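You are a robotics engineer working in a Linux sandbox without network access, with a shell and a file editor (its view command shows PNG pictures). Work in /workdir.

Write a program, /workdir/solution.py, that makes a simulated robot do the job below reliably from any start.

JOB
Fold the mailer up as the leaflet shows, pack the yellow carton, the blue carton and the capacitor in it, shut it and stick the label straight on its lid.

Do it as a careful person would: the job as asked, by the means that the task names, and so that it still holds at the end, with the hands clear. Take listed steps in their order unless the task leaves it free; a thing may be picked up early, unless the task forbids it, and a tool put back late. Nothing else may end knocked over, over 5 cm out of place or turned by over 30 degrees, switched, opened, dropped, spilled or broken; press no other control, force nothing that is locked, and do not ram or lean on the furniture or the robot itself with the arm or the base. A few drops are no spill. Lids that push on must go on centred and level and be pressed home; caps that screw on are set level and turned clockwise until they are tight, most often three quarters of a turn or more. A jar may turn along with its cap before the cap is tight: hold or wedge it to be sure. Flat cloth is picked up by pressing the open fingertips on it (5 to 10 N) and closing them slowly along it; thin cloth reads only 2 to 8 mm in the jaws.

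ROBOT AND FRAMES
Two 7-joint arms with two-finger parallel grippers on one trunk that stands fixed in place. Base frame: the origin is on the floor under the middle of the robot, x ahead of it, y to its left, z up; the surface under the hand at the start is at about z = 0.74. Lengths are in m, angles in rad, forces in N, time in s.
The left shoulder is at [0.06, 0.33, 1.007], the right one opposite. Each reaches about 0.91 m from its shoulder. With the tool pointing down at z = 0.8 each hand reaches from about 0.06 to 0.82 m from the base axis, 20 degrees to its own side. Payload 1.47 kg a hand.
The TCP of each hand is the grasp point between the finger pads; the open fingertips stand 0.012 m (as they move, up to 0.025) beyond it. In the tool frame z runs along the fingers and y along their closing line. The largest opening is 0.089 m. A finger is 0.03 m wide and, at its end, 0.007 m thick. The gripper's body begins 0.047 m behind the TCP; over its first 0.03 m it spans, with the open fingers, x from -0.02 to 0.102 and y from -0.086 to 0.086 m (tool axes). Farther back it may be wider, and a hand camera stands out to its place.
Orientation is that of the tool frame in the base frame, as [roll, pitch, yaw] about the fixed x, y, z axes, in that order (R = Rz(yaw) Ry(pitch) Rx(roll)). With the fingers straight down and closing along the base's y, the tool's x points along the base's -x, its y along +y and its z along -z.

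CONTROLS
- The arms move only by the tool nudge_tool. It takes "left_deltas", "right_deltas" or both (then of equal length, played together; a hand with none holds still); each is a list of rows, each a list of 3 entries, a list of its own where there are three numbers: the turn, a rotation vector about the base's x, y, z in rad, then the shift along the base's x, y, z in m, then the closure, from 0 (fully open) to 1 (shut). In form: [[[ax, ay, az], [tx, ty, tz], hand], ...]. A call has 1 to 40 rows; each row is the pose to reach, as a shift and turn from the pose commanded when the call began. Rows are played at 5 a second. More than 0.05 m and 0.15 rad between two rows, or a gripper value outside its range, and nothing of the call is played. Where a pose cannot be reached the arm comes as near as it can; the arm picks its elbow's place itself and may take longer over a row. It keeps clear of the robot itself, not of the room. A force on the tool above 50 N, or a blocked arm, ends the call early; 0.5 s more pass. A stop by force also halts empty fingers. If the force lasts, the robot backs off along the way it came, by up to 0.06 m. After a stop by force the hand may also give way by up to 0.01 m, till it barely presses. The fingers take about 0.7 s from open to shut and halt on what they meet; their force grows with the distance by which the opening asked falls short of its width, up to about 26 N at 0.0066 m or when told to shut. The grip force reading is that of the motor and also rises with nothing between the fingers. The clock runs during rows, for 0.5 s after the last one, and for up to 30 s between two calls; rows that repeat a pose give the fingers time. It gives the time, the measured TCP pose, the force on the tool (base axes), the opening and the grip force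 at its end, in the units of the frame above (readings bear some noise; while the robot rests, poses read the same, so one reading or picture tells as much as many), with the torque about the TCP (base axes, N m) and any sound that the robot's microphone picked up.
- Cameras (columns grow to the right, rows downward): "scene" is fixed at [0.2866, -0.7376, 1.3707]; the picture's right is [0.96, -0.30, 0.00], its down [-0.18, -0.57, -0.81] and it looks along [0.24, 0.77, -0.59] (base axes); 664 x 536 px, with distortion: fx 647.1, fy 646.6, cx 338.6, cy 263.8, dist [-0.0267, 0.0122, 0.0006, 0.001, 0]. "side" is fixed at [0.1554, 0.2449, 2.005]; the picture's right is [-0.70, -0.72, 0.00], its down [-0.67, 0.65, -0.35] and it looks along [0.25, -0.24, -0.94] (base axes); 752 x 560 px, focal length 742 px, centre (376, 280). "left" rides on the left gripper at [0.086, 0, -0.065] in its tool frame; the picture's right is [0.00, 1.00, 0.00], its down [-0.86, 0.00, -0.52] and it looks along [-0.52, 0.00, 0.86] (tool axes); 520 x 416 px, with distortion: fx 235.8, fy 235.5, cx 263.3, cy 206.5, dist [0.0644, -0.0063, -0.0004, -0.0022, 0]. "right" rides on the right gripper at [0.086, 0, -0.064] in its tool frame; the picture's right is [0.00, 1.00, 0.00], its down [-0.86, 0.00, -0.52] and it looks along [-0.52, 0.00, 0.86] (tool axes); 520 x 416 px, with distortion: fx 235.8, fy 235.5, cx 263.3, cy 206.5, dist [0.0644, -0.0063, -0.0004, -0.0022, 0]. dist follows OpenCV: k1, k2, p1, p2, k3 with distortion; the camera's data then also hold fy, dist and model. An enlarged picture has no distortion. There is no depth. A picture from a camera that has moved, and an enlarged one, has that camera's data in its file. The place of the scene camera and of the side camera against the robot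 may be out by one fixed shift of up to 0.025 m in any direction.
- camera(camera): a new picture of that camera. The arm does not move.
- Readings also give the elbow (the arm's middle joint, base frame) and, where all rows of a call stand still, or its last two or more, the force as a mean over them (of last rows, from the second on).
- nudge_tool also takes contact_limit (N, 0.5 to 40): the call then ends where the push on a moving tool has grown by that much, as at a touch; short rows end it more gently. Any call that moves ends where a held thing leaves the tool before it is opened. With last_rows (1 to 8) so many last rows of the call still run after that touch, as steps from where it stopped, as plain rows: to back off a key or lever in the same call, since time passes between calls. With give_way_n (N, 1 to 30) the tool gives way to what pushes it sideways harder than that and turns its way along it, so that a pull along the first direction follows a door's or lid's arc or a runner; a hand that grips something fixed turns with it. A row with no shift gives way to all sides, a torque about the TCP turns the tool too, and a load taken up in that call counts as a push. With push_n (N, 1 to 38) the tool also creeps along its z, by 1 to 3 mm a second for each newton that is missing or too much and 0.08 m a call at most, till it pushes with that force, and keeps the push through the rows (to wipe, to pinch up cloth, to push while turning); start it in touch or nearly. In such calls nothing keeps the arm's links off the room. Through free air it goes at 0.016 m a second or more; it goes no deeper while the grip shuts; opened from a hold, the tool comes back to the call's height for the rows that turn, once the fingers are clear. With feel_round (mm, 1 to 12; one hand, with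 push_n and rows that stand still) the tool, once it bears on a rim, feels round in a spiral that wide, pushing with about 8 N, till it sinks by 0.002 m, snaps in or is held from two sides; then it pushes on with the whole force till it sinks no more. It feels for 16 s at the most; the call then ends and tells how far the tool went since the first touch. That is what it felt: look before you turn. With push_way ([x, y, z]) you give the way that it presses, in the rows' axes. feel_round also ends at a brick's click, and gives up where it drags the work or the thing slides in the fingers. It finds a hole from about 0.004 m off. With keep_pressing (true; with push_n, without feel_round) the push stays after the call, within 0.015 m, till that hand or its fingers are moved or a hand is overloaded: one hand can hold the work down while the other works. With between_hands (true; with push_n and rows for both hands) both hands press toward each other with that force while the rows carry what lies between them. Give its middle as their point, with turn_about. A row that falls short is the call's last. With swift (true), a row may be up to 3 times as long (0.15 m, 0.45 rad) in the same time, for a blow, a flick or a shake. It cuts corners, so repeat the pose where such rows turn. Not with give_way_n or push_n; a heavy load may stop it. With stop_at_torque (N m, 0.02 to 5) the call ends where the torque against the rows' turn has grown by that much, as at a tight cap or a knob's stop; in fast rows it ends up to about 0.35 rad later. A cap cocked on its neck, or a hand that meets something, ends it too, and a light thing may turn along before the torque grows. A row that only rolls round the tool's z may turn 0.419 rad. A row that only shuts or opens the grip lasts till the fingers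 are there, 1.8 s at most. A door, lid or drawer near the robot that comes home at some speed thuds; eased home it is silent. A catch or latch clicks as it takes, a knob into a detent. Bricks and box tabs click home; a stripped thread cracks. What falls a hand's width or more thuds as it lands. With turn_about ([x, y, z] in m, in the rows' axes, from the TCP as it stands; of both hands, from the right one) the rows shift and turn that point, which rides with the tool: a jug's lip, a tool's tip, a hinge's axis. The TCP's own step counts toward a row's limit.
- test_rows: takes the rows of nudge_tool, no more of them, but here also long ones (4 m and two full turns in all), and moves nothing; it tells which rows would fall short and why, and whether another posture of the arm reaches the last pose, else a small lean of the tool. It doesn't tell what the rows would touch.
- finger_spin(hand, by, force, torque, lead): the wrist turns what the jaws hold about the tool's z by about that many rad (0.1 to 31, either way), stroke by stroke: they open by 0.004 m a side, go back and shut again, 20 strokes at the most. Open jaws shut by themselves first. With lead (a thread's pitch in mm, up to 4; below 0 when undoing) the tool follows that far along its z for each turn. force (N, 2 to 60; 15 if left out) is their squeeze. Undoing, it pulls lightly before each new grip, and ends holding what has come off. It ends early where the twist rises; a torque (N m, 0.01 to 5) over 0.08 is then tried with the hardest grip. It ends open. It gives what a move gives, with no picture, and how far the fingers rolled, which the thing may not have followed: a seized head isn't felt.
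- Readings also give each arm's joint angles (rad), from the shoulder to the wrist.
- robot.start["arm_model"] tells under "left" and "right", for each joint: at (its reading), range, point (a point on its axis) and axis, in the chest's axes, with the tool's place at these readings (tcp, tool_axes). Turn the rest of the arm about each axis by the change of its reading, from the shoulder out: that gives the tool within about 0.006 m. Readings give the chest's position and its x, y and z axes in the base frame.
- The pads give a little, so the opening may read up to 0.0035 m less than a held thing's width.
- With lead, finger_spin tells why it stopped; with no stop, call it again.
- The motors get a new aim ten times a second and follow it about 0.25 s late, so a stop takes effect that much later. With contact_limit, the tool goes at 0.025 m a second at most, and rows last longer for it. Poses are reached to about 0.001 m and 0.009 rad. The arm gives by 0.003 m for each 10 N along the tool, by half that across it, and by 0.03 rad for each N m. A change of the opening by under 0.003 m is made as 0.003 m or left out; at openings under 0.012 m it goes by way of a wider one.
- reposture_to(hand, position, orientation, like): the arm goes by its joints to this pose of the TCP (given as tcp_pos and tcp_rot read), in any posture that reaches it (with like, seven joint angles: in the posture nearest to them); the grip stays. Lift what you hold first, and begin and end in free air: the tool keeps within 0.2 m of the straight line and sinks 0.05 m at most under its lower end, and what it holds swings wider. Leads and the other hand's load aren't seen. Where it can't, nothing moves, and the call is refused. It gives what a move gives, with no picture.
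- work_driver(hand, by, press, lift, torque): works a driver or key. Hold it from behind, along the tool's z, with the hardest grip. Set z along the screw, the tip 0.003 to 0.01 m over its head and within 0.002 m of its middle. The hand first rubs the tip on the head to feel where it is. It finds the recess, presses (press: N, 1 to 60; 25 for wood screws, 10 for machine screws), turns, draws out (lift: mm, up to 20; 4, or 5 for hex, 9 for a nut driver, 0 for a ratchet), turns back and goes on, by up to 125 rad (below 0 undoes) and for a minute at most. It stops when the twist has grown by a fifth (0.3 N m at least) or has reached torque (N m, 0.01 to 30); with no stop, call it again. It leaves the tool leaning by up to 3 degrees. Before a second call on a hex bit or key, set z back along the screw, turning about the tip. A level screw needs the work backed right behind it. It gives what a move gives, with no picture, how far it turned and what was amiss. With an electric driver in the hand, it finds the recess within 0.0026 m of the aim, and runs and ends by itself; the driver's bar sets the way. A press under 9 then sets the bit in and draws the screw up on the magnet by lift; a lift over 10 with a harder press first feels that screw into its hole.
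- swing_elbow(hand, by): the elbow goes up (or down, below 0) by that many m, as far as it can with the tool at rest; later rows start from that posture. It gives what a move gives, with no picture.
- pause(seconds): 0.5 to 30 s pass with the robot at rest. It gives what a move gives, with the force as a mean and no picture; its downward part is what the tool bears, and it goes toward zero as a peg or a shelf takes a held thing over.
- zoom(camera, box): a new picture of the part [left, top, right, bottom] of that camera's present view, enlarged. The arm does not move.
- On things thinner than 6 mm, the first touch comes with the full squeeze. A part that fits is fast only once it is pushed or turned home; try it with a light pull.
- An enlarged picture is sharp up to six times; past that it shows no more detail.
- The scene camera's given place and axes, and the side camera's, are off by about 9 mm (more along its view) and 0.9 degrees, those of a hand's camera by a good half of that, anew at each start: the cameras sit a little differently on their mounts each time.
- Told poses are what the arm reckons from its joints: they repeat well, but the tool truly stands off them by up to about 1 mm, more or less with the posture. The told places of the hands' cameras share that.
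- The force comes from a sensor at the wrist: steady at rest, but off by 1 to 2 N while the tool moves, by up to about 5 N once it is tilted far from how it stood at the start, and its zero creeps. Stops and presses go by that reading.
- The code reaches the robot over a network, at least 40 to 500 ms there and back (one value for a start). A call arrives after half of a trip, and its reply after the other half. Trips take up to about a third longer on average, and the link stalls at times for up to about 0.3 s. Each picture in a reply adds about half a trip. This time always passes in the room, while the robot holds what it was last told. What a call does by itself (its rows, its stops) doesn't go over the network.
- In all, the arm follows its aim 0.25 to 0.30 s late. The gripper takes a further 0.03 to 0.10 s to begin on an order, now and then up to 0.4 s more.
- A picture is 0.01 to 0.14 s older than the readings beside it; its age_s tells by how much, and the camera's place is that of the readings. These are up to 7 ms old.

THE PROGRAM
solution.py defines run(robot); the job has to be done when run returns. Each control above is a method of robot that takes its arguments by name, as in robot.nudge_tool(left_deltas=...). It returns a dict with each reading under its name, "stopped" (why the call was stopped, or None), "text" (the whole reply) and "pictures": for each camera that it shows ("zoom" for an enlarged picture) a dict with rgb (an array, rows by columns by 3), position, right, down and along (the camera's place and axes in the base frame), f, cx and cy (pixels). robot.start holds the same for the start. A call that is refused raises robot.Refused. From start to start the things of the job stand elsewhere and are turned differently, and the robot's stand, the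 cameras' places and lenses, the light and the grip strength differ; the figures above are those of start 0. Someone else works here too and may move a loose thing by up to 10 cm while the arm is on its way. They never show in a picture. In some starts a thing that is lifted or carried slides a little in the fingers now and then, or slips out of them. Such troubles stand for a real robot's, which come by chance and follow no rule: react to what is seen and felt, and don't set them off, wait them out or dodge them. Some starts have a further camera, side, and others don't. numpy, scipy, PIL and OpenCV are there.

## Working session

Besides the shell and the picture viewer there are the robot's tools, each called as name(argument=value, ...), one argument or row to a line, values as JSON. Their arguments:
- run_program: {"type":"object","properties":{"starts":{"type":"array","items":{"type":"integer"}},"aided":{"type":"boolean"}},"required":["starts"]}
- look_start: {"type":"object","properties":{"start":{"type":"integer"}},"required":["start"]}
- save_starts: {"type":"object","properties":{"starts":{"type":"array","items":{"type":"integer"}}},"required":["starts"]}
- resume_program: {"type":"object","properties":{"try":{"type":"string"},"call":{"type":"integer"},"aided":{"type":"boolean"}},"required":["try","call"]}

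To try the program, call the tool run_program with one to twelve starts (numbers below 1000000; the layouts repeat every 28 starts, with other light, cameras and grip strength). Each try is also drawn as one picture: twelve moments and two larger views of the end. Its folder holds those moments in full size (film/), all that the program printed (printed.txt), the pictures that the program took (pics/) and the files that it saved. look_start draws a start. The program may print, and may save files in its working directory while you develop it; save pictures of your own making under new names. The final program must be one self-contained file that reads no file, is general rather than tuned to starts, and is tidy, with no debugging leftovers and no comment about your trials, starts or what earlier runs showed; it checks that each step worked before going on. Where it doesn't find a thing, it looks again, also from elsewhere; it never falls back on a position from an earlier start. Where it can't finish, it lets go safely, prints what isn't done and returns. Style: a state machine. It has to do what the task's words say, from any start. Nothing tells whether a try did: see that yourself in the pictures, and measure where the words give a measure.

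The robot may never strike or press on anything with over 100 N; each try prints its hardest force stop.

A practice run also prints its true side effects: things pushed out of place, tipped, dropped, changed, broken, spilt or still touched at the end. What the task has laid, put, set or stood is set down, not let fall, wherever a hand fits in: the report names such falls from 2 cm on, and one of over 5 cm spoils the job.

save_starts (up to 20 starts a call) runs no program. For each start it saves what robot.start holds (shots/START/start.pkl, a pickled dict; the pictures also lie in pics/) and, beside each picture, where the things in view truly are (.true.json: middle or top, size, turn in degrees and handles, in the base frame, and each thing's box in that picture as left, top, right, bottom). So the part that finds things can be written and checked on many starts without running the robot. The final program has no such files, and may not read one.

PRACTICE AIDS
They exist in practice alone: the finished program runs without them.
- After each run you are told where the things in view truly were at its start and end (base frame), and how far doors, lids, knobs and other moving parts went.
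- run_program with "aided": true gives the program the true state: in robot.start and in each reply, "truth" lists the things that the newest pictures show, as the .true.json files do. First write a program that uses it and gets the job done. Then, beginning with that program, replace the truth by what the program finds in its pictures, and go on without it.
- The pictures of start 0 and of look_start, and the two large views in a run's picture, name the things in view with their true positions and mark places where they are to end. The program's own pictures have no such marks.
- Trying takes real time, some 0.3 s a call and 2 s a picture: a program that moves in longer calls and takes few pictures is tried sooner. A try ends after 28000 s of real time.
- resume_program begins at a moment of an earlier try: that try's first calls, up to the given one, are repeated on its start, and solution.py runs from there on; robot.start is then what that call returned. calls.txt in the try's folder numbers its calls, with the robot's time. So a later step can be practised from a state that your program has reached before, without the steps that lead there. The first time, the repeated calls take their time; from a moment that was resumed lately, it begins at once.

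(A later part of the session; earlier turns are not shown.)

```bash
cd /workdir && sed -n 140,480p dev/vision.py
```

```text
    image_of(values) gives, for each view, the solids' corners in the picture. The values start at
    `start` and are believed to lie within about `slack` of it.
    """

    def __init__(self, thing, views, image_of, start, slack):
        self.views, self.image_of = views, image_of
        self.tints = [view.tint(thing) for view in views]
        gains, self.least_step = [2 * tint - 1 for tint in self.tints], 0.25
        if thing == 'capacitor':
            # It may be hardly darker than its own shadow: the sharp outline tells the two apart.
            gains, self.least_step = [4.3 * gain - 4 * cv2.GaussianBlur(gain, (0, 0), 8) for gain in gains], 0.15
        self.gains = [cv2.resize(gain * view.seen, None, fx=0.5, fy=0.5, interpolation=cv2.INTER_AREA)
                      for view, gain in zip(views, gains)]
        self.start, self.slack = np.array(start, float), np.array(slack, float)
        self.values, self.support = self.start.copy(), 0.0

    def overlap(self, values):
        area = sum(cv2.mean(gain, mask)[0] * cv2.countNonZero(mask)
                   for gain, solids in zip(self.gains, self.image_of(values))
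                   for mask in [paint([s / 2 - 0.25 for s in solids], gain.shape)])
        return area - 30 * (((values - self.start) / self.slack) ** 2).sum()

    def roam(self):
        """Search widely over the first two values, for each of several choices of the third."""
        found = []
        for third in range(-3, 4):
            steps = np.array([(i, j, third) for i in range(-5, 6) for j in range(-5, 6)])
            steps = np.pad(steps, ((0, 0), (0, len(self.start) - 3)))
            self.values = max(self.start + steps * self.slack, key=self.overlap)
            found.append(self.scan((0.3, 0.15)).values)
        self.values = max(found, key=self.overlap)
        return self.scan((0.5, 0.2, 0.1))

    def scan(self, steps=(1.0, 0.5)):
        """Search along one value after the other for the best overlap of areas."""
        for step in steps:
            for k in np.argsort(-self.slack):
                trials = np.tile(self.values, (13, 1))
                trials[:, k] += np.linspace(-3, 3, 13) * step * self.slack[k]
                self.values = max(trials, key=self.overlap)
        return self

    def rim(self, view, tint, solids, search):
        """Points on the model's silhouette, and how far outside each the picture's own edge lies."""
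        corners, mask = np.vstack(solids), paint(solids, view.shape).astype(np.float32)
        offsets = np.cumsum([0] + [len(s) for s in solids])
        hulls = [cv2.convexHull(s.astype(np.float32), returnPoints=False)[:, 0] + k for s, k in zip(solids, offsets)]
        i, j = np.concatenate(hulls), np.concatenate([np.roll(hull, -1) for hull in hulls])
        along = corners[j] - corners[i]
        length = np.linalg.norm(along, axis=1)
        count = np.minimum(length // 4, 200).astype(int)
        edge = np.repeat(np.arange(len(i)), count)
        share = (np.arange(len(edge)) - np.repeat(np.cumsum(count) - count, count) + 0.5) / count[edge]
        normal = along[edge, ::-1] * [1, -1] / length[edge, None]
        point = corners[i[edge]] + along[edge] * share[:, None]
        if not len(edge):
            return i[edge], j[edge], share, normal, point, share, share > 0
        steps = np.arange(-search - 4, search + 4.1, 0.5)
        line = point[:, None] + normal[:, None] * steps[:, None]
        free = sample(mask, point[:, None] + normal[:, None] * np.array([[2.0], [4.0], [7.0]])).max(1) < 0.3
        free &= sample(view.seen, line[:, np.abs(steps) <= 5]).min(1) > 0.99
        profile = cv2.GaussianBlur(sample(tint, line), (11, 1), 1.6)
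        drop = (profile[:, :-6] - profile[:, 6:])[:, 4:-4]
        peak = np.argmax((drop * (1 - 0.3 * (steps[7:-7] / search) ** 2))[:, 1:-1], axis=1) + 1
        a, b, c = (drop[np.arange(len(peak)), peak + k] for k in (-1, 0, 1))
        offset = steps[7:-7][peak] + np.clip(0.25 * (a - c) / np.minimum(a - 2 * b + c, -1e-6), -0.5, 0.5)
        return tuple(x[free] for x in (i[edge], j[edge], share, normal, point, offset, b > self.least_step))

    def refine(self, searches=(12, 8, 5, 4, 4)):
        """Gauss-Newton steps on the distances between the model's edges and the picture's."""
        for search in searches:
            now = self.image_of(self.values)
            nudged = [self.image_of(self.values + 0.05 * step) for step in np.eye(len(self.values))]
            rows, offsets, totals = [], [], []
            for k, (view, tint) in enumerate(zip(self.views, self.tints)):
                i, j, share, normal, _, offset, found = self.rim(view, tint, now[k], search)
                rate = (np.array([np.vstack(n[k]) for n in nudged]) - np.vstack(now[k])) / 0.05
                rate = rate[:, i] * (1 - share[:, None]) + rate[:, j] * share[:, None]
                rows.append((rate * normal).sum(2).T[found])
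                offsets.append(offset[found])
                totals.append(max(len(found), 30))
            cuts = np.cumsum([len(o) for o in offsets[:-1]], dtype=int)
            rows, offsets = np.vstack(rows), np.concatenate(offsets)
            step, prior = np.zeros(len(self.values)), np.diag(self.slack ** -2)
            for width in search * np.array([1.0, 0.5, 0.3, 0.3]):
                weight = 0.5 / (1 + ((offsets - rows @ step) / width) ** 2) ** 2
                spread = np.linalg.inv((rows.T * weight) @ rows + prior)
                step = spread @ (rows.T @ (weight * offsets) + prior @ (self.start - self.values))
            self.values = self.values + step
        close = np.split(np.abs(offsets - rows @ step) < 2.8, cuts)
        self.support = min(part.sum() / total for part, total in zip(close, totals))
        return self


def frame_values(frame):
    return [frame.origin[0], frame.origin[1], frame.yaw]


def fit_mailer(views, mailer, slack, creases=()):
    """The mailer as the views show it. `slack` is for its place and turn; `creases` gives one for each fold."""
    creases = dict(creases)

    def shape(values):
        angles = {**mailer.angles, **dict(zip(creases, values[3:]))}
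        return Mailer(Frame(*values[:3]), {**angles, 'lid': min(angles['lid'], 91.0)})

    def image_of(values):
        solids = shape(values).solids()
        cuts = np.cumsum([len(s) for s in solids[:-1]])
        return [np.split(view.project(np.vstack(solids)), cuts) for view in views]

    fit = Fit('mailer', views, image_of, frame_values(mailer.frame) + [mailer.angles[name] for name in creases],
              [slack, slack, slack / 2, *creases.values()])
    (fit.roam() if slack > 20 else fit.scan()).refine()
    return shape(fit.values), fit


def fit_item(views, name, item, slack):
    def shape(values):
        return Item(Frame(*values, item.frame.origin[2]), item.size)

    def image_of(values):
        return [[view.project(shape(values).solids()[0])] for view in views]

    def fit_from(askew, steps=(1.0, 0.5, 0.25)):
        start = np.add(frame_values(item.frame), (0, 0, askew))
        return Fit(name, views, image_of, start, [slack, slack, 2 * slack]).scan(steps).refine()

    fits = [fit_from(0)] + ([fit_from(0, ()), fit_from(60), fit_from(-60)] if name == 'capacitor' else [])
    fit = max(fits, key=lambda fit: fit.support + 0.1 * (fit in fits[:2]))
    return shape(fit.values), fit


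def fit_laid_label(view, place, raised):
    """Fits a label on the lid whose near end is raised by that much. Its far end counts for no more than itself.

    The values are its shift across and along its place, its turn, and where its far end is seen.
    """
    def image_of(values):
        u, v, askew, far = values
        corners = np.array([(s * 25.0, *end) for s in (-1, 1) for end in ((v - 34, raised), (far, 0))])
        return [[view.project(place.world(corners @ yaw_matrix(askew).T + (u, 0, 0)))]]

    return Fit('label', [view], image_of, [0, 0, 0, 34 - 1.8 * raised], [6, 6, 6, 8]).scan((1.0, 0.5, 0.25)).refine()


def calibrate(views, mailer):
    """How the hands' cameras sit off their told places, found from views of the flat blank."""
    def image_of(values):
        solids = Mailer(Frame(*values[:3])).solids()
        cuts = np.cumsum([len(s) for s in solids[:-1]])
        errors = dict(zip(HANDS, values[3:].reshape(2, 6)))
        return [np.split(view.project(np.vstack(solids), errors[view.hand]), cuts) for view in views]

    fit = Fit('mailer', views, image_of, frame_values(mailer.frame) + [0] * 12,
              [10, 10, 5, *CAMERA_SLACK, *CAMERA_SLACK])
    fit.refine((16, 12, 8, 5, 3, 3))
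    return Mailer(Frame(*fit.values[:3])), dict(zip(HANDS, fit.values[3:].reshape(2, 6))), fit


def find_blank(views):
    card, _ = mosaic(views, [view.tint('mailer') for view in views], CARD)
    outlines = [panel[3] for panel in PANELS.values()]
    score, frame = best_match(card, lambda yaw: contrast_kernel(outlines, yaw, 300, 1.0), range(-180, 180, 6))
    return score, Mailer(frame)


def find_item(views, name, allowed):
    size = ITEMS[name]
    tint, _ = mosaic(views, [view.likeness(name) for view in views], 0.6 * size[2])
    score, frame = best_match(tint, lambda yaw: contrast_kernel([rectangle(*size[:2])], yaw, 64, 2.0),
                              range(0, 180, 15), allowed)
    return score, Item(frame, size)


def find_label(views):
    """The label is a white patch that sticks out over the front of the dark feeder."""
    bright, known = mosaic(views, [view.bright for view in views], LABEL_HEIGHT)

    def kernel(yaw):
        label = stamp([LABEL], yaw, 140)
        feeder = stamp([FEEDER], yaw, 140) * (1 - cv2.dilate(label, disc(2)))
        return label / label.sum() - feeder / feeder.sum()

    contrast = np.where(known, np.clip(bright, 0.6, 1.5) - 1, 0).astype(np.float32)
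    score, frame = best_match(contrast, kernel, range(-180, 180, 8))
    return score, Item(Frame(*frame_values(frame), TABLE_Z + LABEL_HEIGHT), (50.0, 68.0, 0.0))


def find_table_edge(views, nearest_thing):
    """The table's near edge: the long straight step in brightness or colour across the robot's front."""
    steps = []
    for view in views:
        layers = [view.ground(image, 0.0) for image in (np.log(view.bright), 2 * view.warm)]
        seen = cv2.erode((layers[0][1] > 0).astype(np.uint8), disc(2)) > 0
        seen &= np.abs(GRID[..., 1]) < 450
        step = sum(np.abs(np.gradient(cv2.blur(image, (5, 1)), axis=0)) for image, _ in layers)
        steps.append([np.percentile(row[ok], 35) if ok.sum() > 100 else 0.0 for row, ok in zip(step, seen)])
    strength = np.max(steps, axis=0) * (GRID[:, 0, 0] < nearest_thing)
    if strength.max() < 0.03:
        return GRID[np.nonzero(strength)[0].min(), 0, 0]
    return GRID[np.nonzero(strength > 0.3 * strength.max())[0].max(), 0, 0] - CELL


def find_clutter(views, things):
    """Cells of the table that no view shows to be bare, or to be covered by one of these solids only."""
    bare = np.zeros(GRID.shape[:2], bool)
    for view in views:
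        slope = np.hypot(*np.gradient(cv2.GaussianBlur(np.log(view.bright), (0, 0), 0.8)))
        hue = cv2.GaussianBlur(np.dstack([view.warm, view.green]), (0, 0), 1.5)
        odd = (slope > 0.03) | (np.linalg.norm(hue, axis=2) > 0.12) | (view.bright < 0.5)
        known = cv2.dilate(paint([view.project(solid) for solid in things], view.shape), disc(5))
        odd, weight = view.ground((odd & (known == 0) & (view.seen > 0)).astype(np.float32), 0.0)
        odd = cv2.morphologyEx((odd > 0.5).astype(np.uint8), cv2.MORPH_CLOSE, disc(7))
        bare |= (odd == 0) & (weight > 0.08)
    return ~bare


class Eyes:
    """Takes pictures with the hands' cameras."""

    def __init__(self, robot, arms):
        self.robot, self.arms = robot, arms
        self.errors = {hand: np.zeros(6) for hand in HANDS}
        self.mounts = {}
        for hand in HANDS:
            shot, pose = robot.camera(camera=hand)['pictures'][hand], arms.measured(hand)
            self.mounts[hand] = ((1000 * np.array(shot['position']) - pose.tcp) @ pose.axes,
                                 pose.axes.T @ np.array([shot[k] for k in ('right', 'down', 'along')]).T,
                                 shot['f'], np.array([shot['cx'], shot['cy']]), np.array(shot['rgb'].shape[1::-1]))

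    def aimed(self, hand, target, tilt, distance, spin, gap=0.0):
        """The pose in which the camera looks at a target, past the fingers, from `tilt` off the vertical."""
        place, axes = self.mounts[hand][:2]
        ray = unit(axes[:, 2] - 0.2 * axes[:, 1])
        lean = np.asarray(tilt) + np.degrees(np.arcsin(ray[0])) * level(spin)
        return Pose(target, spin, lean, gap, place + distance * ray - UP * tip_reach(gap)).about((0, 0, 0))

    def shoot(self, hand, solids=None, margin=30.0):
        """A picture, enlarged to show these solids with a margin round them."""
        place, axes, f, centre, size = self.mounts[hand]
        poses = {h: self.arms.measured(h) for h in HANDS}
        low, high = np.zeros(2), size
        if solids is not None:
            points = ((np.vstack(solids) - poses[hand].tcp) @ poses[hand].axes - place) @ axes
            depth = np.maximum(points[:, 2:], 50)
            pixels, border = centre + f * points[:, :2] / depth, f * margin / depth
            low = np.clip((pixels - border).min(0), 0, size - 90)
            high = np.clip((pixels + border).max(0), low + 90, size)
        shot = self.robot.zoom(camera=hand, box=[int(x) for x in (*low, *high)])['pictures']['zoom']
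        return View(shot, hand, poses, self.errors[hand])
```

```bash
cd /workdir && sed -n 1,420p dev/job.py
```

```text
# ---------------------------------------------------------------- the job
FLOOR = Frame(0, 0, 0)
# Each state: what it achieves, the method that does it, and that method's arguments.
STATES = {
    'survey': ('find the things on the table', 'survey'),
    'align': ('lay the blank out in front of the robot', 'align'),
    'crease': ('raise the front and the back wall off the table', 'start_creases'),
    'lid': ('raise the lid off the table', 'raise_lid'),
    'back': ('fold the back wall up', 'fold_back'),
    'front': ('fold the front wall up', 'fold_front'),
    'right ears': ('fold the right ears in', 'fold_ears', 'right'),
    'left ears': ('fold the left ears in', 'fold_ears', 'left'),
    'left side': ('raise the left side', 'raise_side', 'left'),
    'left lock': ('roll the left side wall in', 'roll_side', 'left'),
    'right side': ('raise the right side', 'raise_side', 'right'),
    'right lock': ('roll the right side wall in', 'roll_side', 'right'),
    'yellow': ('pack the yellow carton', 'pack', 'yellow carton', -47.5),
    'blue': ('pack the blue carton', 'pack', 'blue carton', 45.0),
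    'capacitor': ('pack the capacitor', 'pack', 'capacitor', -2.0),
    'contents': ('see that all three things lie in the mailer', 'check_contents'),
    'right wing': ('fold the right wing in', 'fold_wing', 'right'),
    'left wing': ('fold the left wing in', 'fold_wing', 'left'),
    'tuck': ('fold the tuck flap in', 'fold_tuck'),
    'shut': ('shut the lid', 'shut_lid'),
    'peel': ('take the label off its feeder', 'peel_label'),
    'stick': ('stick the label straight on the lid', 'stick_label'),
    'smooth': ('press the label down', 'smooth_label'),
    'inspect': ('see the lid shut and the label straight on it', 'inspect')}
TRIES = 6
# Where the hands' cameras overlook the table from: x, y (to either side), height and lean, in two rounds.
STATIONS = ((340, 200, 350, 6), (560, 200, 330, -10)), ((420, 330, 380, 0), (520, 110, 380, -8))
# How far from the mailer's middle the items may reach without meeting a wing or the tuck flap.
ROOM_INSIDE = 71.0, 46.0


class Job:
    def __init__(self, robot):
        self.robot = robot
        self.arms = Arms(robot)
        self.eyes = Eyes(robot, self.arms)
        self.place = Frame(470, 0, -90)
        self.mailer = self.table = self.label = self.hold = None
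        self.items, self.working, self.unsure, self.aside = {}, (), False, {}

    def run(self, state='survey'):
        order, failures = list(STATES), dict.fromkeys(STATES, 0)
        while state:
            try:
                self.enter(state)
                state = dict(zip(order, order[1:])).get(state)
            except (Setback, self.robot.Refused, ValueError, cv2.error) as trouble:
                print(f'{state}: {trouble}')
                failures[state] += 1
                self.withdraw()
                if failures[state] >= TRIES:
                    print('Not done:', '; '.join(STATES[name][0] for name in order[order.index(state):]))
                    return
                state = getattr(trouble, 'redo', None) or state
        print('The mailer is folded, packed, shut and labelled.')

    def enter(self, state):
        _, method, *arguments = STATES[state]
        if self.unsure and state != 'survey':
            self.look({name: self.mailer.angles[name] for name in self.working})
        self.working, self.unsure, self.aside = (), False, {}
        getattr(self, method)(*arguments)

    # ------------------------------------------------------------ getting about
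    def resting(self, hand, spin, gap=0.0):
        at = self.place.world((SIDES[hand] * (230 + self.aside.get(hand, 0)), -80, 260))
        return Pose(at, easy_spin(hand, spin, at), gap=gap)

    def waiting(self, hand):
        """Where a hand goes when it has nothing to do. With the label in it, it stays turned as it is."""
        now = self.arms.aim[hand]
        if self.hold == (hand, 'label'):
            return now.but(at=self.place.world((200, 40, 240)))
        return self.resting(hand, now.spin)

    def way_to(self, hand, path):
        """A path, reached by way of the hand's resting place, where the wrist rolls."""
        return [self.resting(hand, pose.spin, path[0].gap) for pose in (self.arms.aim[hand], path[0])] + path

    def loitering(self, busy):
        """Paths that take the other hands, if they are in free air, to their resting places."""
        return {hand: [self.waiting(hand)] for hand, now in self.arms.aim.items() if hand not in busy
                and now.at[2] > TABLE_Z + 200 and np.linalg.norm(now.at - self.waiting(hand).at) > 40}

    def set_elbow(self, hand, spin, elbow):
        self.rest(hand, *self.loitering([hand]))
        self.arms.reposture(hand, self.resting(hand, spin), elbow)

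    def travel(self, paths, **options):
        """From free air along the given paths."""
        for hand, path in paths.items():
            if self.arms.awkward(hand, 0):
                self.set_elbow(hand, path[0].spin, 0)
        ways = {hand: self.way_to(hand, path) for hand, path in paths.items()}
        self.arms.move({**self.loitering(paths), **ways}, **options)

    def approach(self, hand, path, work=(), elbow=0, **options):
        """From free air along a path, with the elbow placed so that the arm also gets through the poses of its work."""
        arms, misses = self.arms, {}
        if SIDES[hand] * (path[-1].spin - heading(hand, path[-1].at)) > 122:
            elbow = 1
        arms.move(self.loitering([hand]))
        for side in dict.fromkeys((elbow, 0, 1, -1)):
            if misses or arms.awkward(hand, side):
                self.set_elbow(hand, path[0].spin, side)
            misses[side] = arms.misses(hand, self.way_to(hand, [*path, *work]))
            if not misses[side]:
                break
        if min(misses, key=misses.get) != side:
            self.set_elbow(hand, path[0].spin, min(misses, key=misses.get))
        arms.move({hand: self.way_to(hand, path)}, **options)

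    def view_from(self, poses):
        self.travel({hand: [within_reach(hand, pose)] for hand, pose in poses.items()}, leeway=60)

    def rest(self, *hands):
        poses = {hand: self.waiting(hand) for hand in hands}
        try:
            self.arms.move(poses)
        except OutOfReach:
            for hand, pose in poses.items():
                self.arms.reposture(hand, pose)

    def rise(self, hand):
        pose = self.arms.aim[hand]
        self.arms.move({hand: within_reach(hand, pose.moved(UP * max(TABLE_Z + 240 - pose.at[2], 0)))}, leeway=40)

    def along(self, u, v, z):
        return self.mailer.frame.axes @ (u, v, z)

    def back_out(self, hand):
        """Let go of whatever is between the fingers, draw them out lengthwise and go up."""
        arms = self.arms
        arms.ease(hand)
        pose = arms.aim[hand]
        if arms.gap(hand) > pose.gap + 1.2:
            pose = pose.but(gap=min(arms.gap(hand) + (10 if arms.gap(hand) > 20 else 30), FULL_GAP))
            arms.move({hand: pose})
        if pose.at[2] < TABLE_Z + 230:
            try:
                arms.move({hand: pose.moved(-45 * pose.axes[:, 2])}, leeway=20)
            except OutOfReach:
                arms.move({hand: arms.aim[hand].moved(UP * 45).but(lean=(0, 0))}, leeway=20)
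            self.rise(hand)
        self.rest(hand)

    def withdraw(self):
        """Take both hands away from the work after a setback, the holding one last. Only the label is not let go."""
        for hand in sorted(HANDS, key=lambda h: bool(self.hold) and h == self.hold[0]):
            for _ in range(3):
                try:
                    self.back_out(hand)
                    break
                except (Setback, self.robot.Refused):
                    self.arms.resync(hand)
        self.unsure = True
        if self.hold != ('right', 'label') or not self.holds_label():
            self.hold = None

    # ------------------------------------------------------------ holding the mailer
    def release(self):
        if self.hold:
            self.back_out(self.hold[0])
            self.hold = None

    def pin(self, hand, pose, force):
        self.approach(hand, [pose.moved(UP * z) for z in (110, 30, 14, 8, 4, 1.5)])
        self.arms.bear(hand, force)

    def hold_side_panel(self):
        if self.hold != ('right', 'panel'):
            self.release()
            self.hold = 'right', 'panel'
            self.pin('right', pin_pose(self.mailer, 165, 0, AWAY, (15, 0)), 26)

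    def hold_rim(self):
        if self.hold == ('right', 'rim') and self.on_rim():
            return
        if self.astray():
            self.hold_wall('right', 'side')
        self.release()
        self.hold = 'right', 'rim'
        self.pin('right', rim_pose(self.mailer), 11)
        self.look()
        check(self.on_rim(), 'the fingers have missed the front wall\'s edge')

    def on_rim(self):
        return self.arms.measured('right').at[2] > TABLE_Z + WALL - 12

    def astray(self):
        frame = self.mailer.frame
        return np.linalg.norm(frame.origin - self.place.origin) > 35 or abs(wrap(frame.yaw - self.place.yaw)) > 10

    def hold_wall(self, hand, wall):
        """Grip the front or a side wall, draw the mailer back to its place if it has strayed, and press it down."""
        if self.hold == (hand, wall):
            return
        self.release()
        arms, self.hold = self.arms, (hand, wall)
        pose = wall_pose(self.mailer, hand, wall)
        above = pose.moved(-40 * pose.axes[:, 2])
        self.approach(hand, [within_reach(hand, above.moved(UP * 90)), above, pose])
        arms.move({hand: pose.but(gap=0)})
        check(abs(arms.gap(hand) - (10.5 if wall == 'side' else 3.5)) < 2.5, f'the fingers are not on the {wall} wall')
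        if self.astray():
            self.mailer = Mailer(self.place, self.mailer.angles)
            arms.move({hand: wall_pose(self.mailer, hand, wall).but(gap=0)}, step=8, swing=3)
        arms.bear(hand, 12)
        self.assume({'front': 88})
        self.look(facing=wall == 'front')

    # ------------------------------------------------------------ looking
    def station(self, hand, target, distance, facing):
        s = SIDES[hand]
        tilt, spin = ((s * 8, -20), FACING[hand] - s * 28) if facing else ((s * 38, -12), OUTWARD[hand])
        return self.eyes.aimed(hand, target, self.place.axes[:2, :2] @ tilt, distance, spin + self.place.yaw)

    def look(self, expected=(), slack=4.0, facing=False):
        """Measure the mailer with the free hands' cameras. `expected` guesses at folds that have changed."""
        expected = dict(expected)
        guess = self.mailer.folded(expected)
        hands = [hand for hand in HANDS if not self.hold or hand != self.hold[0]]
        for slack, give in ((slack, 3.0), (30.0, 15.0), (6.0, 8.0), (30.0, 15.0), (6.0, 8.0)):
            flat = guess.angles['back'] < 60
            target = guess.frame.world(MIDDLE if flat else (0, 15, 50))
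            self.view_from({hand: self.station(hand, target, 400 if flat else 345, facing) for hand in hands})
            views = [self.eyes.shoot(hand, guess.solids(), 15 + 5 * slack) for hand in hands]
            creases = {**dict.fromkeys(guess.springy(), give), **dict.fromkeys(expected, 30.0)}
            seen, fit = fit_mailer(views, guess, slack, creases)
            if slack > 20:
                guess = Mailer(seen.frame, guess.angles)
            elif fit.support > 0.5:
                self.mailer = seen
                return seen.angles
        raise Setback('the mailer does not look as it should')

    def assume(self, angles):
        self.mailer = self.mailer.folded(angles)

    def overview(self, stations):
        views = []
        for x, y, z, lean in stations:
            self.view_from({hand: FLOOR.pose((x, -s * y, z), s * 180, (lean, 0)) for hand, s in SIDES.items()})
            views += [self.eyes.shoot(hand) for hand in HANDS]
        return views

    def look_at_label(self):
        for distance in (210, 340, 210):
            at = self.label.frame.origin
            spin = heading('right', at) - 60
            self.view_from({'right': self.eyes.aimed('right', at, (-8, -8), distance, spin, FULL_GAP)})
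            views = [self.eyes.shoot('right', self.label.solids(), 0.45 * distance)]
            label, fit = fit_item(views, 'label', find_label(views)[1], 8)
            if fit.support > 0.6:
                moved, self.label = np.linalg.norm(label.frame.origin - at), label
                if distance == 210 and moved < 45:
                    return
        raise Setback('the label is not to be seen on its feeder')

    def survey(self):
        for hand, s in SIDES.items():
            self.arms.reposture(hand, FLOOR.pose((380, -s * 200, 350), s * 180, gap=FULL_GAP))
        views, cartons = [], [name for name in ITEMS if 'carton' in name]
        for stations in STATIONS:
            views += self.overview(stations)
            found = [find_blank(views), find_label(views)] + [find_item(views, name, IN_REACH) for name in cartons]
            if min(score for score, _ in found) > 0.35:
                break
        else:
            raise Setback('not all the things of the job are to be seen')
        self.mailer, self.label, *items = (thing for _, thing in found)
        self.view_from({hand: self.eyes.aimed(hand, self.mailer.frame.world(MIDDLE), (-12, -36 * s), 440, -90 * s)
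                        for hand, s in SIDES.items()})
        aslant = [self.eyes.shoot(hand, self.mailer.solids(), 50) for hand in HANDS]
        self.mailer, self.eyes.errors, fit = calibrate(views + aslant, self.mailer)
        check(fit.support > 0.75, 'the pictures of the blank disagree')
        for view in views:
            view.correct(self.eyes.errors[view.hand])
        self.items = {name: fit_item(views, name, item, 8)[0] for name, item in zip(cartons, items)}
        self.look_at_label()
        nearest = min(self.mailer.frame.world(MIDDLE)[0], *(thing.frame.origin[0] for thing in (self.label, *items)))
        self.table = Table(find_table_edge(views, nearest - 15), False, self.label)
        if not self.identify('capacitor', views, self.table.free):
            self.search_table('capacitor')
        solids = [solid for thing in (self.mailer, *self.items.values()) for solid in thing.solids()]
        self.table = Table(self.table.edge, find_clutter(views, solids), self.label)
        self.place = self.table.work_place(self.mailer, list(self.items.values()))

    def views_of(self, at, solids=None):
        """Pictures of a spot from high up, one after the other: from the robot's side, and from the hand's own."""
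        hand = 'left' if self.place.local(at)[0] < 0 else 'right'
        for tilt, spin in (((-18, 0), 130), ((-5, -22 * SIDES[hand]), -90)):
            self.view_from({hand: self.eyes.aimed(hand, at, tilt, 370, spin * SIDES[hand])})
            yield self.eyes.shoot(hand, solids, 60)

    def identify(self, name, views, allowed):
        """Look straight at the best matches that the views hold. Tells whether one has proved to be the item."""
        for _ in range(3):
            score, match = find_item(views, name, allowed)
            if score < 0.3:
                break
            for view in self.views_of(match.frame.origin, match.solids()):
                item, fit = fit_item([view], name, match, 8)
                if fit.support > 0.45:
                    self.items[name] = item
                    return True
            allowed = allowed & ~around(match.frame.origin, 40)
        return False

    def search_table(self, name):
        views = [view for stations in STATIONS for view in self.overview(stations)]
        check(self.identify(name, views, self.table.free), f'the {name} is not to be seen')

    def search(self, name):
        """Look for an item that has gone, at first round where it was."""
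        at = self.items[name].frame.origin
        if not self.identify(name, list(self.views_of(at)), self.table.free & around(at, 190)):
            self.search_table(name)

    # ------------------------------------------------------------ moving items
    def others(self, name):
        return [item for other, item in self.items.items() if other != name]

    def tall_room(self):
        tall = [solid[:, :2] for solid in self.mailer.solids() if solid[:, 2].max() > TABLE_Z + 40]
        return distance_to(cells_of(tall, (0, 0, 0)))

    def fetch(self, name, for_packing, shallow=False):
        """Take hold of an item. Gives the hand, and whether the item can go into the mailer like that."""
        hands = HANDS
        for _ in range(5):
            believed = self.items[name]
            grasps = {h: self.table.grasp(h, believed, self.others(name), self.tall_room(), for_packing) for h in hands}
            across = {h: lack(SIDES[h] * self.place.local(believed.frame.origin)[0], 0) for h in hands}
            hand = min(hands, key=lambda h: grasps[h][0] + 0.25 * across[h])
            (_, pose, packable), hands, self.aside = grasps[hand], [hand], {OTHER[hand]: min(across[hand], 200)}
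            near = pose.moved(-82 * pose.axes[:, 2])
            onward = [pose, pose.moved(UP * 27)]
            if for_packing and packable:
                onward += self.way_inside(hand, pose, 0, 10)
            self.approach(hand, [within_reach(hand, near.moved(UP * 155)), near], onward, leeway=25)
            self.items[name], fit = fit_item([self.eyes.shoot(hand, believed.solids(), 45)], name, believed, 8)
            shift = (self.items[name].frame.origin - believed.frame.origin)[:2]
            swing = wrap(self.items[name].frame.yaw - believed.frame.yaw)
            if fit.support > 0.35 and np.linalg.norm(shift) < 14 and abs(swing) < 15:
                break
            self.rise(hand)
            if fit.support <= 0.35:
                self.search(name)
                hands = HANDS
        else:
            raise Setback(f'the {name} is not where it is expected')
        width, pose = pose.gap - 16, pose.turned(UP * swing, pose.at).moved([*shift, 2.5 * shallow])
        self.arms.move({hand: pose.moved(UP * 32)}, step=18)
        check(not self.arms.move({hand: pose}, step=5, contact_limit=8), f'a finger has met something at the {name}')
        self.arms.move({hand: pose.but(gap=width - 7)})
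        check(abs(self.arms.gap(hand) - width + 1) < 4, f'the {name} is not between the fingers')
        return hand, packable

    def put_down(self, name, hand, goal, way_in=()):
        """Carry the item low over the table and along `way_in`, and set it down. If stopped, put it back."""
        arms, item, start, width = self.arms, self.items[name], self.arms.aim[hand], self.arms.gap(hand)
        lifted = start.moved(UP * 27)
        way = [lifted, *self.table.carry_way(hand, lifted, [*way_in, goal][0], self.tall_room()), *way_in]
        try:
            arms.move({hand: way}, carrying=True, step=24)
            check(abs(arms.gap(hand) - width) < 4, f'the {name} has slipped')
            arms.move({hand: goal}, step=5, contact_limit=5)
            check(arms.aim[hand].at[2] < goal.at[2] + 12, f'something is in the way of the {name}')
        except Setback:
            if abs(arms.gap(hand) - width) < 4:
                passed = np.argmin([np.linalg.norm(pose.at - arms.aim[hand].at) for pose in way])
                arms.move({hand: way[passed::-1]}, carrying=True, step=24)
                arms.move({hand: start}, step=5, contact_limit=5)
            raise
        finally:
            end = arms.aim[hand]
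            self.items[name] = self.lying(name, *end.at[:2], item.frame.yaw + end.spin - start.spin)
        arms.move({hand: end.but(gap=width + 6)})
        arms.move({hand: arms.aim[hand].moved(UP * 32)}, step=12)

    def lying(self, name, x, y, yaw):
        on_card = lookup(cells_of([solid[:, :2] for solid in self.mailer.solids()], (0, 0, 0)), np.array([x, y]))
        return Item(Frame(x, y, yaw, TABLE_Z + CARD * on_card), ITEMS[name])

    def set_aside(self, name, hand, taken, near):
        pose = self.arms.aim[hand]
        spot = self.table.parking_place(hand, pose, taken, self.others(name), near)
        down = pose.but(at=np.r_[spot[:2], TABLE_Z + pose.at[2] - self.items[name].frame.origin[2] + 0.5])
        try:
            self.put_down(name, hand, down)
        except Setback:
            self.table.shunned |= around(spot, 60)
            raise
        self.rise(hand)

    def way_inside(self, hand, grasp, u, height):
        """Poses that take an item, held at this height, over a side wall and down to the mailer's floor."""
        s, lean = SIDES[hand], np.linalg.norm(grasp.lean)
        v = 0.7 * lean - 10
        return [self.mailer.frame.pose(np.add(at, UP * height), FACING[hand], (0, -lean), grasp.gap)
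                for at in ((s * 175, v - 12, 27), (s * 150, v - 8, 80), (u, v, 80), (u, v, 68), (u, v, CARD + 0.5))]

    def put_in(self, name, u):
        """Carry an item over a side wall and set it down on the mailer's floor."""
        hand, packable = self.fetch(name, True, shallow=abs(u) < 23)
        s, frame, pose = SIDES[hand], self.mailer.frame, self.arms.aim[hand]
        if not packable:
            taken = cells_of([rectangle(360, 260, 0, 30)], frame_values(frame))
            self.set_aside(name, hand, taken, frame.world((s * 250, 0, 0)))
            raise Setback(f'the {name} has to be taken anew')
        *way_in, goal = self.way_inside(hand, pose, u, pose.at[2] - self.items[name].frame.origin[2])
        self.put_down(name, hand, goal, way_in)
        return hand
```

```bash
cd /workdir && sed -n 640,900p dev/job.py
```

```text
            return
        beside = box.frame.pose((s * 245, 0, 11), INWARD[side], (s * 30, -6))
        path = [side_pose(box, side, a, 10) for a in (13, 25, 37, 49, 61, 73, 61, 49, 37, 25)]
        self.approach(side, [beside.moved(UP * 130), beside.moved(UP * 60)], [beside, *path])
        arms.ease(other)
        standing = arms.aim[other]
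        tipped = standing.turned(self.along(0, -s * 8, 0), box.frame.world((-s * HALF_U, 0, 0)))
        arms.move({other: tipped, side: beside}, step=15)
        arms.move({side: beside.moved(self.along(-s * 35, 0, 0))})
        arms.move({other: standing}, step=5)
        arms.bear(other, 12)
        arms.move({side: path + [path[-1].moved(self.along(s * 45, 0, z)) for z in (0, 110)]})
        check(self.look({outer: 35}, slack=7, facing=True)[outer] > 20, 'the side has not stayed up')
        if np.linalg.norm(self.mailer.frame.origin - box.frame.origin) > 4:
            self.release()

    def roll_side(self, side):
        """Fold the side up and over the ears, and press its tab into the slot."""
        arms, s = self.arms, SIDES[side]
        locked = {f'{side} outer': 90, f'{side} top': 92, f'{side} inner': 88}
        self.hold_wall(OTHER[side], 'front')
        box, self.working, clicks = self.mailer, list(locked), arms.clicks
        outer, curl = box.angles[side + ' outer'], box.angles[side + ' top'] + box.angles[side + ' inner']
        check(outer > 45 or curl < 90, 'the side has folded back on itself')
        check(outer > 20, 'the side lies too low to get under', redo=side + ' side')
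        rise = [side_pose(box, side, a, 10) for a in np.linspace(max(outer - 24, 9), 85, 7)]
        rise += [side_pose(box, side, 90, curl) for curl in (20, 35, 50, 65, 75)]
        way_in = [rise[0].moved(self.along(s * 45, 0, z)) for z in (110, 0)]
        if box.angles[OTHER[side] + ' outer'] < 80:
            behind = way_behind_lid(box, side, 68)
            way_in = behind + [lid_pose(box, side, a) for a in (80, 90, 99, 90, 75)] + behind[:0:-1] + way_in
        self.approach(side, way_in, rise + [roll_pose(box, side, -15, 102), straddle_pose(box, side, 60, 89, 11)])
        arms.move({side: rise})
        arms.move({side: roll_pose(box, side, -15, 102)}, dwell=2)
        roll = [roll_pose(box, side, *step) for step in ((0, 102), (12, 100), (22, 92), (35, 89), (50, 88.5))]
        arms.move({side: roll}, step=10)
        arms.move({side: [straddle_pose(box, side, 58, 89, 22), straddle_pose(box, side, 60, 89, 11)]}, step=5)
        arms.move({side: [straddle_pose(box, side, 82.6, 82.6, z) for z in (11, 11, 11, 11, 8)]}, step=3, dwell=2)
        arms.move({side: straddle_pose(box, side, 70, 95, 9)}, dwell=2)
        arms.move({side: straddle_pose(box, side, 70, 95, 76)})
        for force in (14, 26):
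            arms.move({side: [straddle_pose(box, side, 81, 81, z) for z in (76, 76, 76, 67)]})
            arms.bear(side, force)
            arms.ease(side)
            if arms.clicks > clicks:
                break
        away = straddle_pose(box, side, 120, 120, 160).moved(self.along(0, -30, 0))
        arms.move({side: [straddle_pose(box, side, 81, 81, 95), away]})
        self.rest(side)
        self.release()
        self.assume({'front': 89, 'back': 89, f'{side} front ear': 90, f'{side} back ear': 90})
        angles = self.look(locked)
        check(arms.clicks > clicks and angles[f'{side} outer'] > 80, 'the side wall has not locked')
        self.assume(locked)

    def fold_wing(self, side):
        s, wing = SIDES[side], side + ' wing'
        self.place = self.table.farther_out(self.place)
        self.hold_wall(OTHER[side], 'side')
        self.working, before = [wing], self.mailer.frame
        self.swing_flap(side, lambda a: wing_pose(self.mailer, side, a), 0, 163, ((s * 50, 0, 70), (s * 50, 0, 0)))
        angle = self.look({wing: 92})[wing]
        check(angle > 65 and abs(wrap(self.mailer.frame.yaw - before.yaw)) < 6, 'the wing has not stayed in')
        self.assume({wing: 92})

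    def fold_tuck(self):
        arms = self.arms
        if self.mailer.angles['tuck'] > 35:
            return
        self.hold_rim()
        box, self.working = self.mailer, ['tuck']
        lid, tuck = box.angles['lid'], box.angles['tuck']
        pose = tuck_pose(box, lid, tuck, 50)
        bend = [tuck_pose(box, -a / 9, a, 0) for a in np.linspace(tuck + 10, 90, 9)]
        way_in = [pose.moved(self.along(-140, 0, 75)), pose.moved(-60 * pose.axes[:, 2]), pose]
        self.approach('left', way_in, bend, elbow=-1)
        arms.move({'left': pose.but(gap=0)})
        check(1.2 < arms.gap('left') < 6, 'the fingers are not on the tuck flap')
        arms.move({'left': bend})
        arms.wait(4)
        arms.move({'left': [tuck_pose(box, 0, a, 0) for a in (75, 62, 50)]})
        pose = tuck_pose(box, 0, 50, 40)
        arms.move({'left': pose})
        arms.move({'left': [pose.moved(-50 * pose.axes[:, 2]), pose.moved(-50 * pose.axes[:, 2] + UP * 30)]})
        check(self.look({'tuck': 46})['tuck'] > 28, 'the tuck flap has not stayed bent')

    def reopen(self, way_down):
        """Take the pinched lid back up the way it came, and on until it will stay upright."""
        arms = self.arms
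        passed = np.argmin([np.linalg.norm(pose.at - arms.aim['left'].at) for pose in way_down])
        arms.move({'left': way_down[passed::-1] + [vee_pose(self.mailer, lid, 128, 36) for lid in (0, -10, -10, -10)]})
        arms.move({'left': vee_pose(self.mailer, 5, 80, 40, FULL_GAP)})
        self.assume({'lid': 5, 'tuck': 70})

    def lower_lid(self):
        """Pinch the tuck flap toward the lid, so that it passes inside the front wall as the lid comes down."""
        arms = self.arms
        self.hold_rim()
        box = self.mailer
        lid, tuck = np.clip(box.angles['lid'], 0, 55), box.angles['tuck']
        entry = vee_pose(box, lid, tuck - 14, 40, FULL_GAP)
        bend = [vee_pose(box, lid + 6 * k ** 0.5, tuck + (110 - tuck) * k, 40, FULL_GAP)
                for k in np.linspace(0.1, 1, 6)]
        down = [vee_pose(box, a, np.interp(a, [20, 50, 70], [128, 124, 112]), np.interp(a, [10, 30, 70], [36, 31, 25]))
                for a in np.linspace(lid + 15, 70, 8)]
        way_in = [entry.moved(self.along(-140, 0, 55)), entry.moved(UP * 55), entry]
        self.approach('left', way_in, bend + down, elbow=-1)
        arms.move({'left': bend})
        arms.move({'left': [vee_pose(box, lid + 8, 120, 38, 70), vee_pose(box, lid + 10, 128, 36)]}, dwell=2)
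        self.assume({'lid': 20, 'tuck': 70})
        if arms.move({'left': down}, contact_limit=16):
            self.reopen(down)
            raise Setback('the lid has jammed', redo='right wing')
        arms.move({'left': [shutting_pose(box, 72, 72, 45), shutting_pose(box, 74, 74)]}, step=12, dwell=2)
        arms.ease('right')
        arms.move({'right': arms.aim['right'].moved(self.along(20, -30, 20))})
        self.release()

    def shut_lid(self):
        arms, lid, self.working = self.arms, self.mailer.angles['lid'], ['lid', 'tuck']
        if lid < 66:
            self.lower_lid()
        else:
            above = shutting_pose(self.mailer, lid - 10, 80)
            self.approach('left', [above.moved(UP * 100), above])
        press = [shutting_pose(self.mailer, a, 80) for a in (80, 86, 93, 98)]
        for limit in (20, 26, 32):
            arms.move({'left': press}, step=12, dwell=4, contact_limit=limit)
            down = arms.measured('left').at[2] < TABLE_Z + WALL + 2
            if down:
                break
        arms.move({'left': arms.aim['left'].moved(UP * 120)})
        self.assume({'lid': 88 if down else 78, 'tuck': 88})
        check(down and self.look({'lid': 90})['lid'] > 85, 'the lid does not stay shut')

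    # ------------------------------------------------------------ the label
    def peeling(self, pitch):
        """The way in to the label, the pose under it, the pinch and the way up, with the fingers at this pitch."""
        feeder, depth = self.label.frame, max(11.5 * sin(pitch) / cos(pitch), 10)
        gap = max((depth + 9) / cos(pitch), 30)
        under = label_pose(feeder, pitch, -30, -depth, gap)
        return ([label_pose(feeder, 70, -70, 120, gap), under.moved(-55 * under.axes[:, 2])], [under],
                [label_pose(feeder, pitch, PINCH, 2, g) for g in (gap, 12, 0)],
                [label_pose(feeder, pitch, PINCH + v, z, 0) for v, z in ((1, 10), (3, 25), (0, 60), (0, 110))])

    def laying(self):
        """The way down to the lid with the label, and away from it."""
        return [laying_pose(self.label_place(), v, z) for v, z in ((0, 85), (0, 5), (-55, 20), (-100, 150))]

    def find_posture(self, spin, ways):
        """Try the right arm's postures in turn. Gives the number of the first of these ways that one of them allows."""
        for elbow in (0, 1, -1):
            self.arms.reposture('right', self.resting('right', spin), elbow)
            for k, way in enumerate(ways):
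                if not self.arms.misses('right', way):
                    return k
        raise OutOfReach('no posture of the arm reaches the label\'s places')

    def holds_label(self):
        return 0.15 < self.arms.gap('right') < 3.5

    def peel_label(self):
        """Raise the end that overhangs the feeder with the lower finger, pinch it and lift the label off."""
        arms = self.arms
        if self.hold:
            return
        self.look_at_label()
        self.rest('right')
        self.set_elbow('left', self.place.yaw + OUTWARD['left'], 1)
        spin, choices = self.label.frame.yaw + 180, [self.peeling(pitch) for pitch in (LABEL_PITCH, 33, 45, 53, 60)]
        try:
            choice = self.find_posture(spin, [sum(parts, []) + self.laying() for parts in choices])
        except OutOfReach:
            choice = self.find_posture(spin, [sum(parts, []) for parts in choices])
        way_in, under, pinch, way_up = choices[choice]
        arms.move({'right': way_in})
        arms.move({'right': under}, step=15)
        arms.move({'right': pinch}, step=3, dwell=3)
        check(self.holds_label(), 'the label is not between the fingers')
        self.hold = 'right', 'label'
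        arms.move({'right': way_up[:-1]}, carrying=True, step=4)
        arms.move({'right': way_up[-1]}, carrying=True, step=20)

    def label_place(self, v=0.0):
        return Frame(*self.mailer.frame.world((LABEL_U, v, 0))[:2], self.mailer.frame.yaw, TABLE_Z + WALL + CARD)

    def look_at_lid(self, raised, redo=None):
        """How far the label lies off its place on the lid: across, along and in its turn."""
        place = self.label_place()
        for tilt, distance in ((0, 250), (-15, 300)):
            station = self.eyes.aimed('left', place.origin, tilt * place.axes[:2, 0], distance,
                                      OUTWARD['left'] + place.yaw)
            self.view_from({'left': station})
            fit = fit_laid_label(self.eyes.shoot('left', Item(place, self.label.size).solids(), 70), place, raised)
            if fit.support > 0.5:
                return fit.values[:3]
        raise Setback('the label is not to be seen on the lid', redo)

    def aim_label(self):
        """Lower the label till its far end lies on the lid, straight and in its place. Gives the frame aimed at."""
        arms, aim = self.arms, self.label_place(LABEL_CREEP)
        if arms.misses('right', self.laying()):
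            self.find_posture(aim.yaw + 180, [self.laying(), self.laying()[:-1]])
        for last in (False, False, True):
            arms.move({'right': laying_pose(aim, 0, 85)}, carrying=True, step=24)
            arms.move({'right': [laying_pose(aim, 0, 60), laying_pose(aim, 0, 9)]}, carrying=True, step=6)
            u, v, askew = self.look_at_lid(raised=10, redo='peel') - (0, LABEL_CREEP, 0)
            if last or np.hypot(u, v) < 3.5 and abs(askew) < 2.5:
                return aim
            arms.move({'right': laying_pose(aim, 0, 60)}, carrying=True, step=6)
            aim = Frame(*aim.world((-u, -v, 0))[:2], aim.yaw - askew, aim.origin[2])

    def stick_label(self):
        """Let go of the label and press it on. It clings to fingers, so each hand holds it as the other leaves.

        The glue takes only once, so nothing presses on the label while the lower finger slides out from under it.
        """
        if not self.hold:
            return
        arms, aim = self.arms, self.aim_label()
        far_end = self.label_place().pose((0, 22, 1), OUTWARD['left'])
        arms.move({'right': laying_pose(aim, 0, 13)}, carrying=True, step=2)
        self.pin('left', far_end, 6)
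        arms.move({'right': laying_pose(aim, -1, 13, 10)}, dwell=3)
        arms.move({'right': laying_pose(aim, -6, 13, 10)}, step=2, dwell=2)
        arms.ease('left')
        arms.move({'left': far_end.moved(UP * 8)}, step=3)
        arms.move({'right': laying_pose(aim, -30, 13, 10)}, step=3)
        arms.move({'right': [laying_pose(aim, -34, 24, 10), laying_pose(aim, -34, 24)]}, step=12, dwell=3)
        check(not self.holds_label(), 'the label has stayed between the fingers')
        self.hold = None
        arms.move({'left': far_end.moved(UP * 1.5)}, step=2)
        arms.bear('left', 8)
        arms.move({'right': [laying_pose(aim, 0, z) for z in (24, 12, 7)]}, step=12)
        arms.bear('right', 6)
        self.back_out('left')
        arms.ease('right')
        arms.move({'right': [laying_pose(aim, 0, 24), laying_pose(aim, -100, 150)]}, step=20, leeway=40)
        arms.reposture('right', self.resting('right', aim.yaw + OUTWARD['right']))

    def smooth_label(self):
        """Dab the label down from end to end."""
        u, v, askew = self.look_at_lid(raised=0)
        place = self.label_place()
        label = Frame(*place.world((u, v, 0))[:2], place.yaw + askew, place.origin[2])
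        dabs = [label.pose((a, b, z), OUTWARD['left'])
                for b in (27, 13, 0, -13, -27) for a in (-10, 10) for z in (7, 0, -6, -6, -6, 7)]
        self.approach('left', [dabs[0].moved(UP * 100)], dabs[:1])
        self.arms.move({'left': dabs})
        self.back_out('left')

    def inspect(self):
        check(self.look({'lid': 90})['lid'] > 80, 'the lid has come open')
        u, v, askew = self.look_at_lid(raised=0)
        self.rest(*HANDS)
        off = np.hypot(u, v)
        check(off < 12 and abs(askew) < 6, f'the label sticks {off:.0f} mm and {abs(askew):.0f} degrees off its place')


def run(robot):
    Job(robot).run()
```

```bash
cd /workdir && ls runs/113_start198/ && ls runs/113_start198/pics | tail -30 && sed -n 392,430p runs/113_start198/calls.txt | cut -c1-260; cat runs/113_start198/printed.txt
```

```text
calls.txt
film
film.png
pics
printed.txt
solution.py
525_zoom.json
525_zoom.png
526_zoom.json
526_zoom.png
528_zoom.json
528_zoom.png
529_zoom.json
529_zoom.png
532_zoom.json
532_zoom.png
537_zoom.json
537_zoom.png
538_zoom.json
538_zoom.png
540_zoom.json
540_zoom.png
541_zoom.json
541_zoom.png
543_zoom.json
543_zoom.png
548_zoom.json
548_zoom.png
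549_zoom.json
549_zoom.png
551_zoom.json
551_zoom.png
552_zoom.json
552_zoom.png
554_zoom.json
554_zoom.png
392 883.7 s nudge_tool
393 887.0 s nudge_tool
394 891.0 s nudge_tool
395 892.4 s nudge_tool
396 892.5 s test_rows
397 896.3 s nudge_tool
398 899.9 s nudge_tool
399 903.1 s nudge_tool
400 903.2 s zoom
401 904.5 s nudge_tool
402 904.6 s test_rows
403 910.4 s nudge_tool
404 912.6 s nudge_tool
405 914.0 s nudge_tool
406 915.6 s nudge_tool
407 916.6 s nudge_tool
408 918.3 s nudge_tool
409 920.8 s nudge_tool
410 922.4 s nudge_tool
411 924.0 s nudge_tool
412 926.2 s nudge_tool
413 927.3 s nudge_tool
414 928.5 s nudge_tool
415 930.8 s nudge_tool
416 931.8 s nudge_tool
417 933.0 s nudge_tool
418 934.6 s nudge_tool
419 937.0 s nudge_tool
420 938.0 s nudge_tool
421 940.9 s nudge_tool
422 943.4 s reposture_to
423 946.5 s nudge_tool
424 946.6 s zoom
425 946.8 s test_rows
426 951.2 s nudge_tool
427 959.8 s nudge_tool
428 965.1 s nudge_tool
429 966.3 s nudge_tool
430 967.9 s nudge_tool
inspect: the label sticks 18 mm and 0 degrees off its place
inspect: the label sticks 17 mm and 0 degrees off its place
inspect: the label sticks 16 mm and 1 degrees off its place
inspect: the label sticks 16 mm and 1 degrees off its place
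inspect: the label sticks 16 mm and 1 degrees off its place
inspect: the label sticks 16 mm and 1 degrees off its place
Not done: see the lid shut and the label straight on it
```

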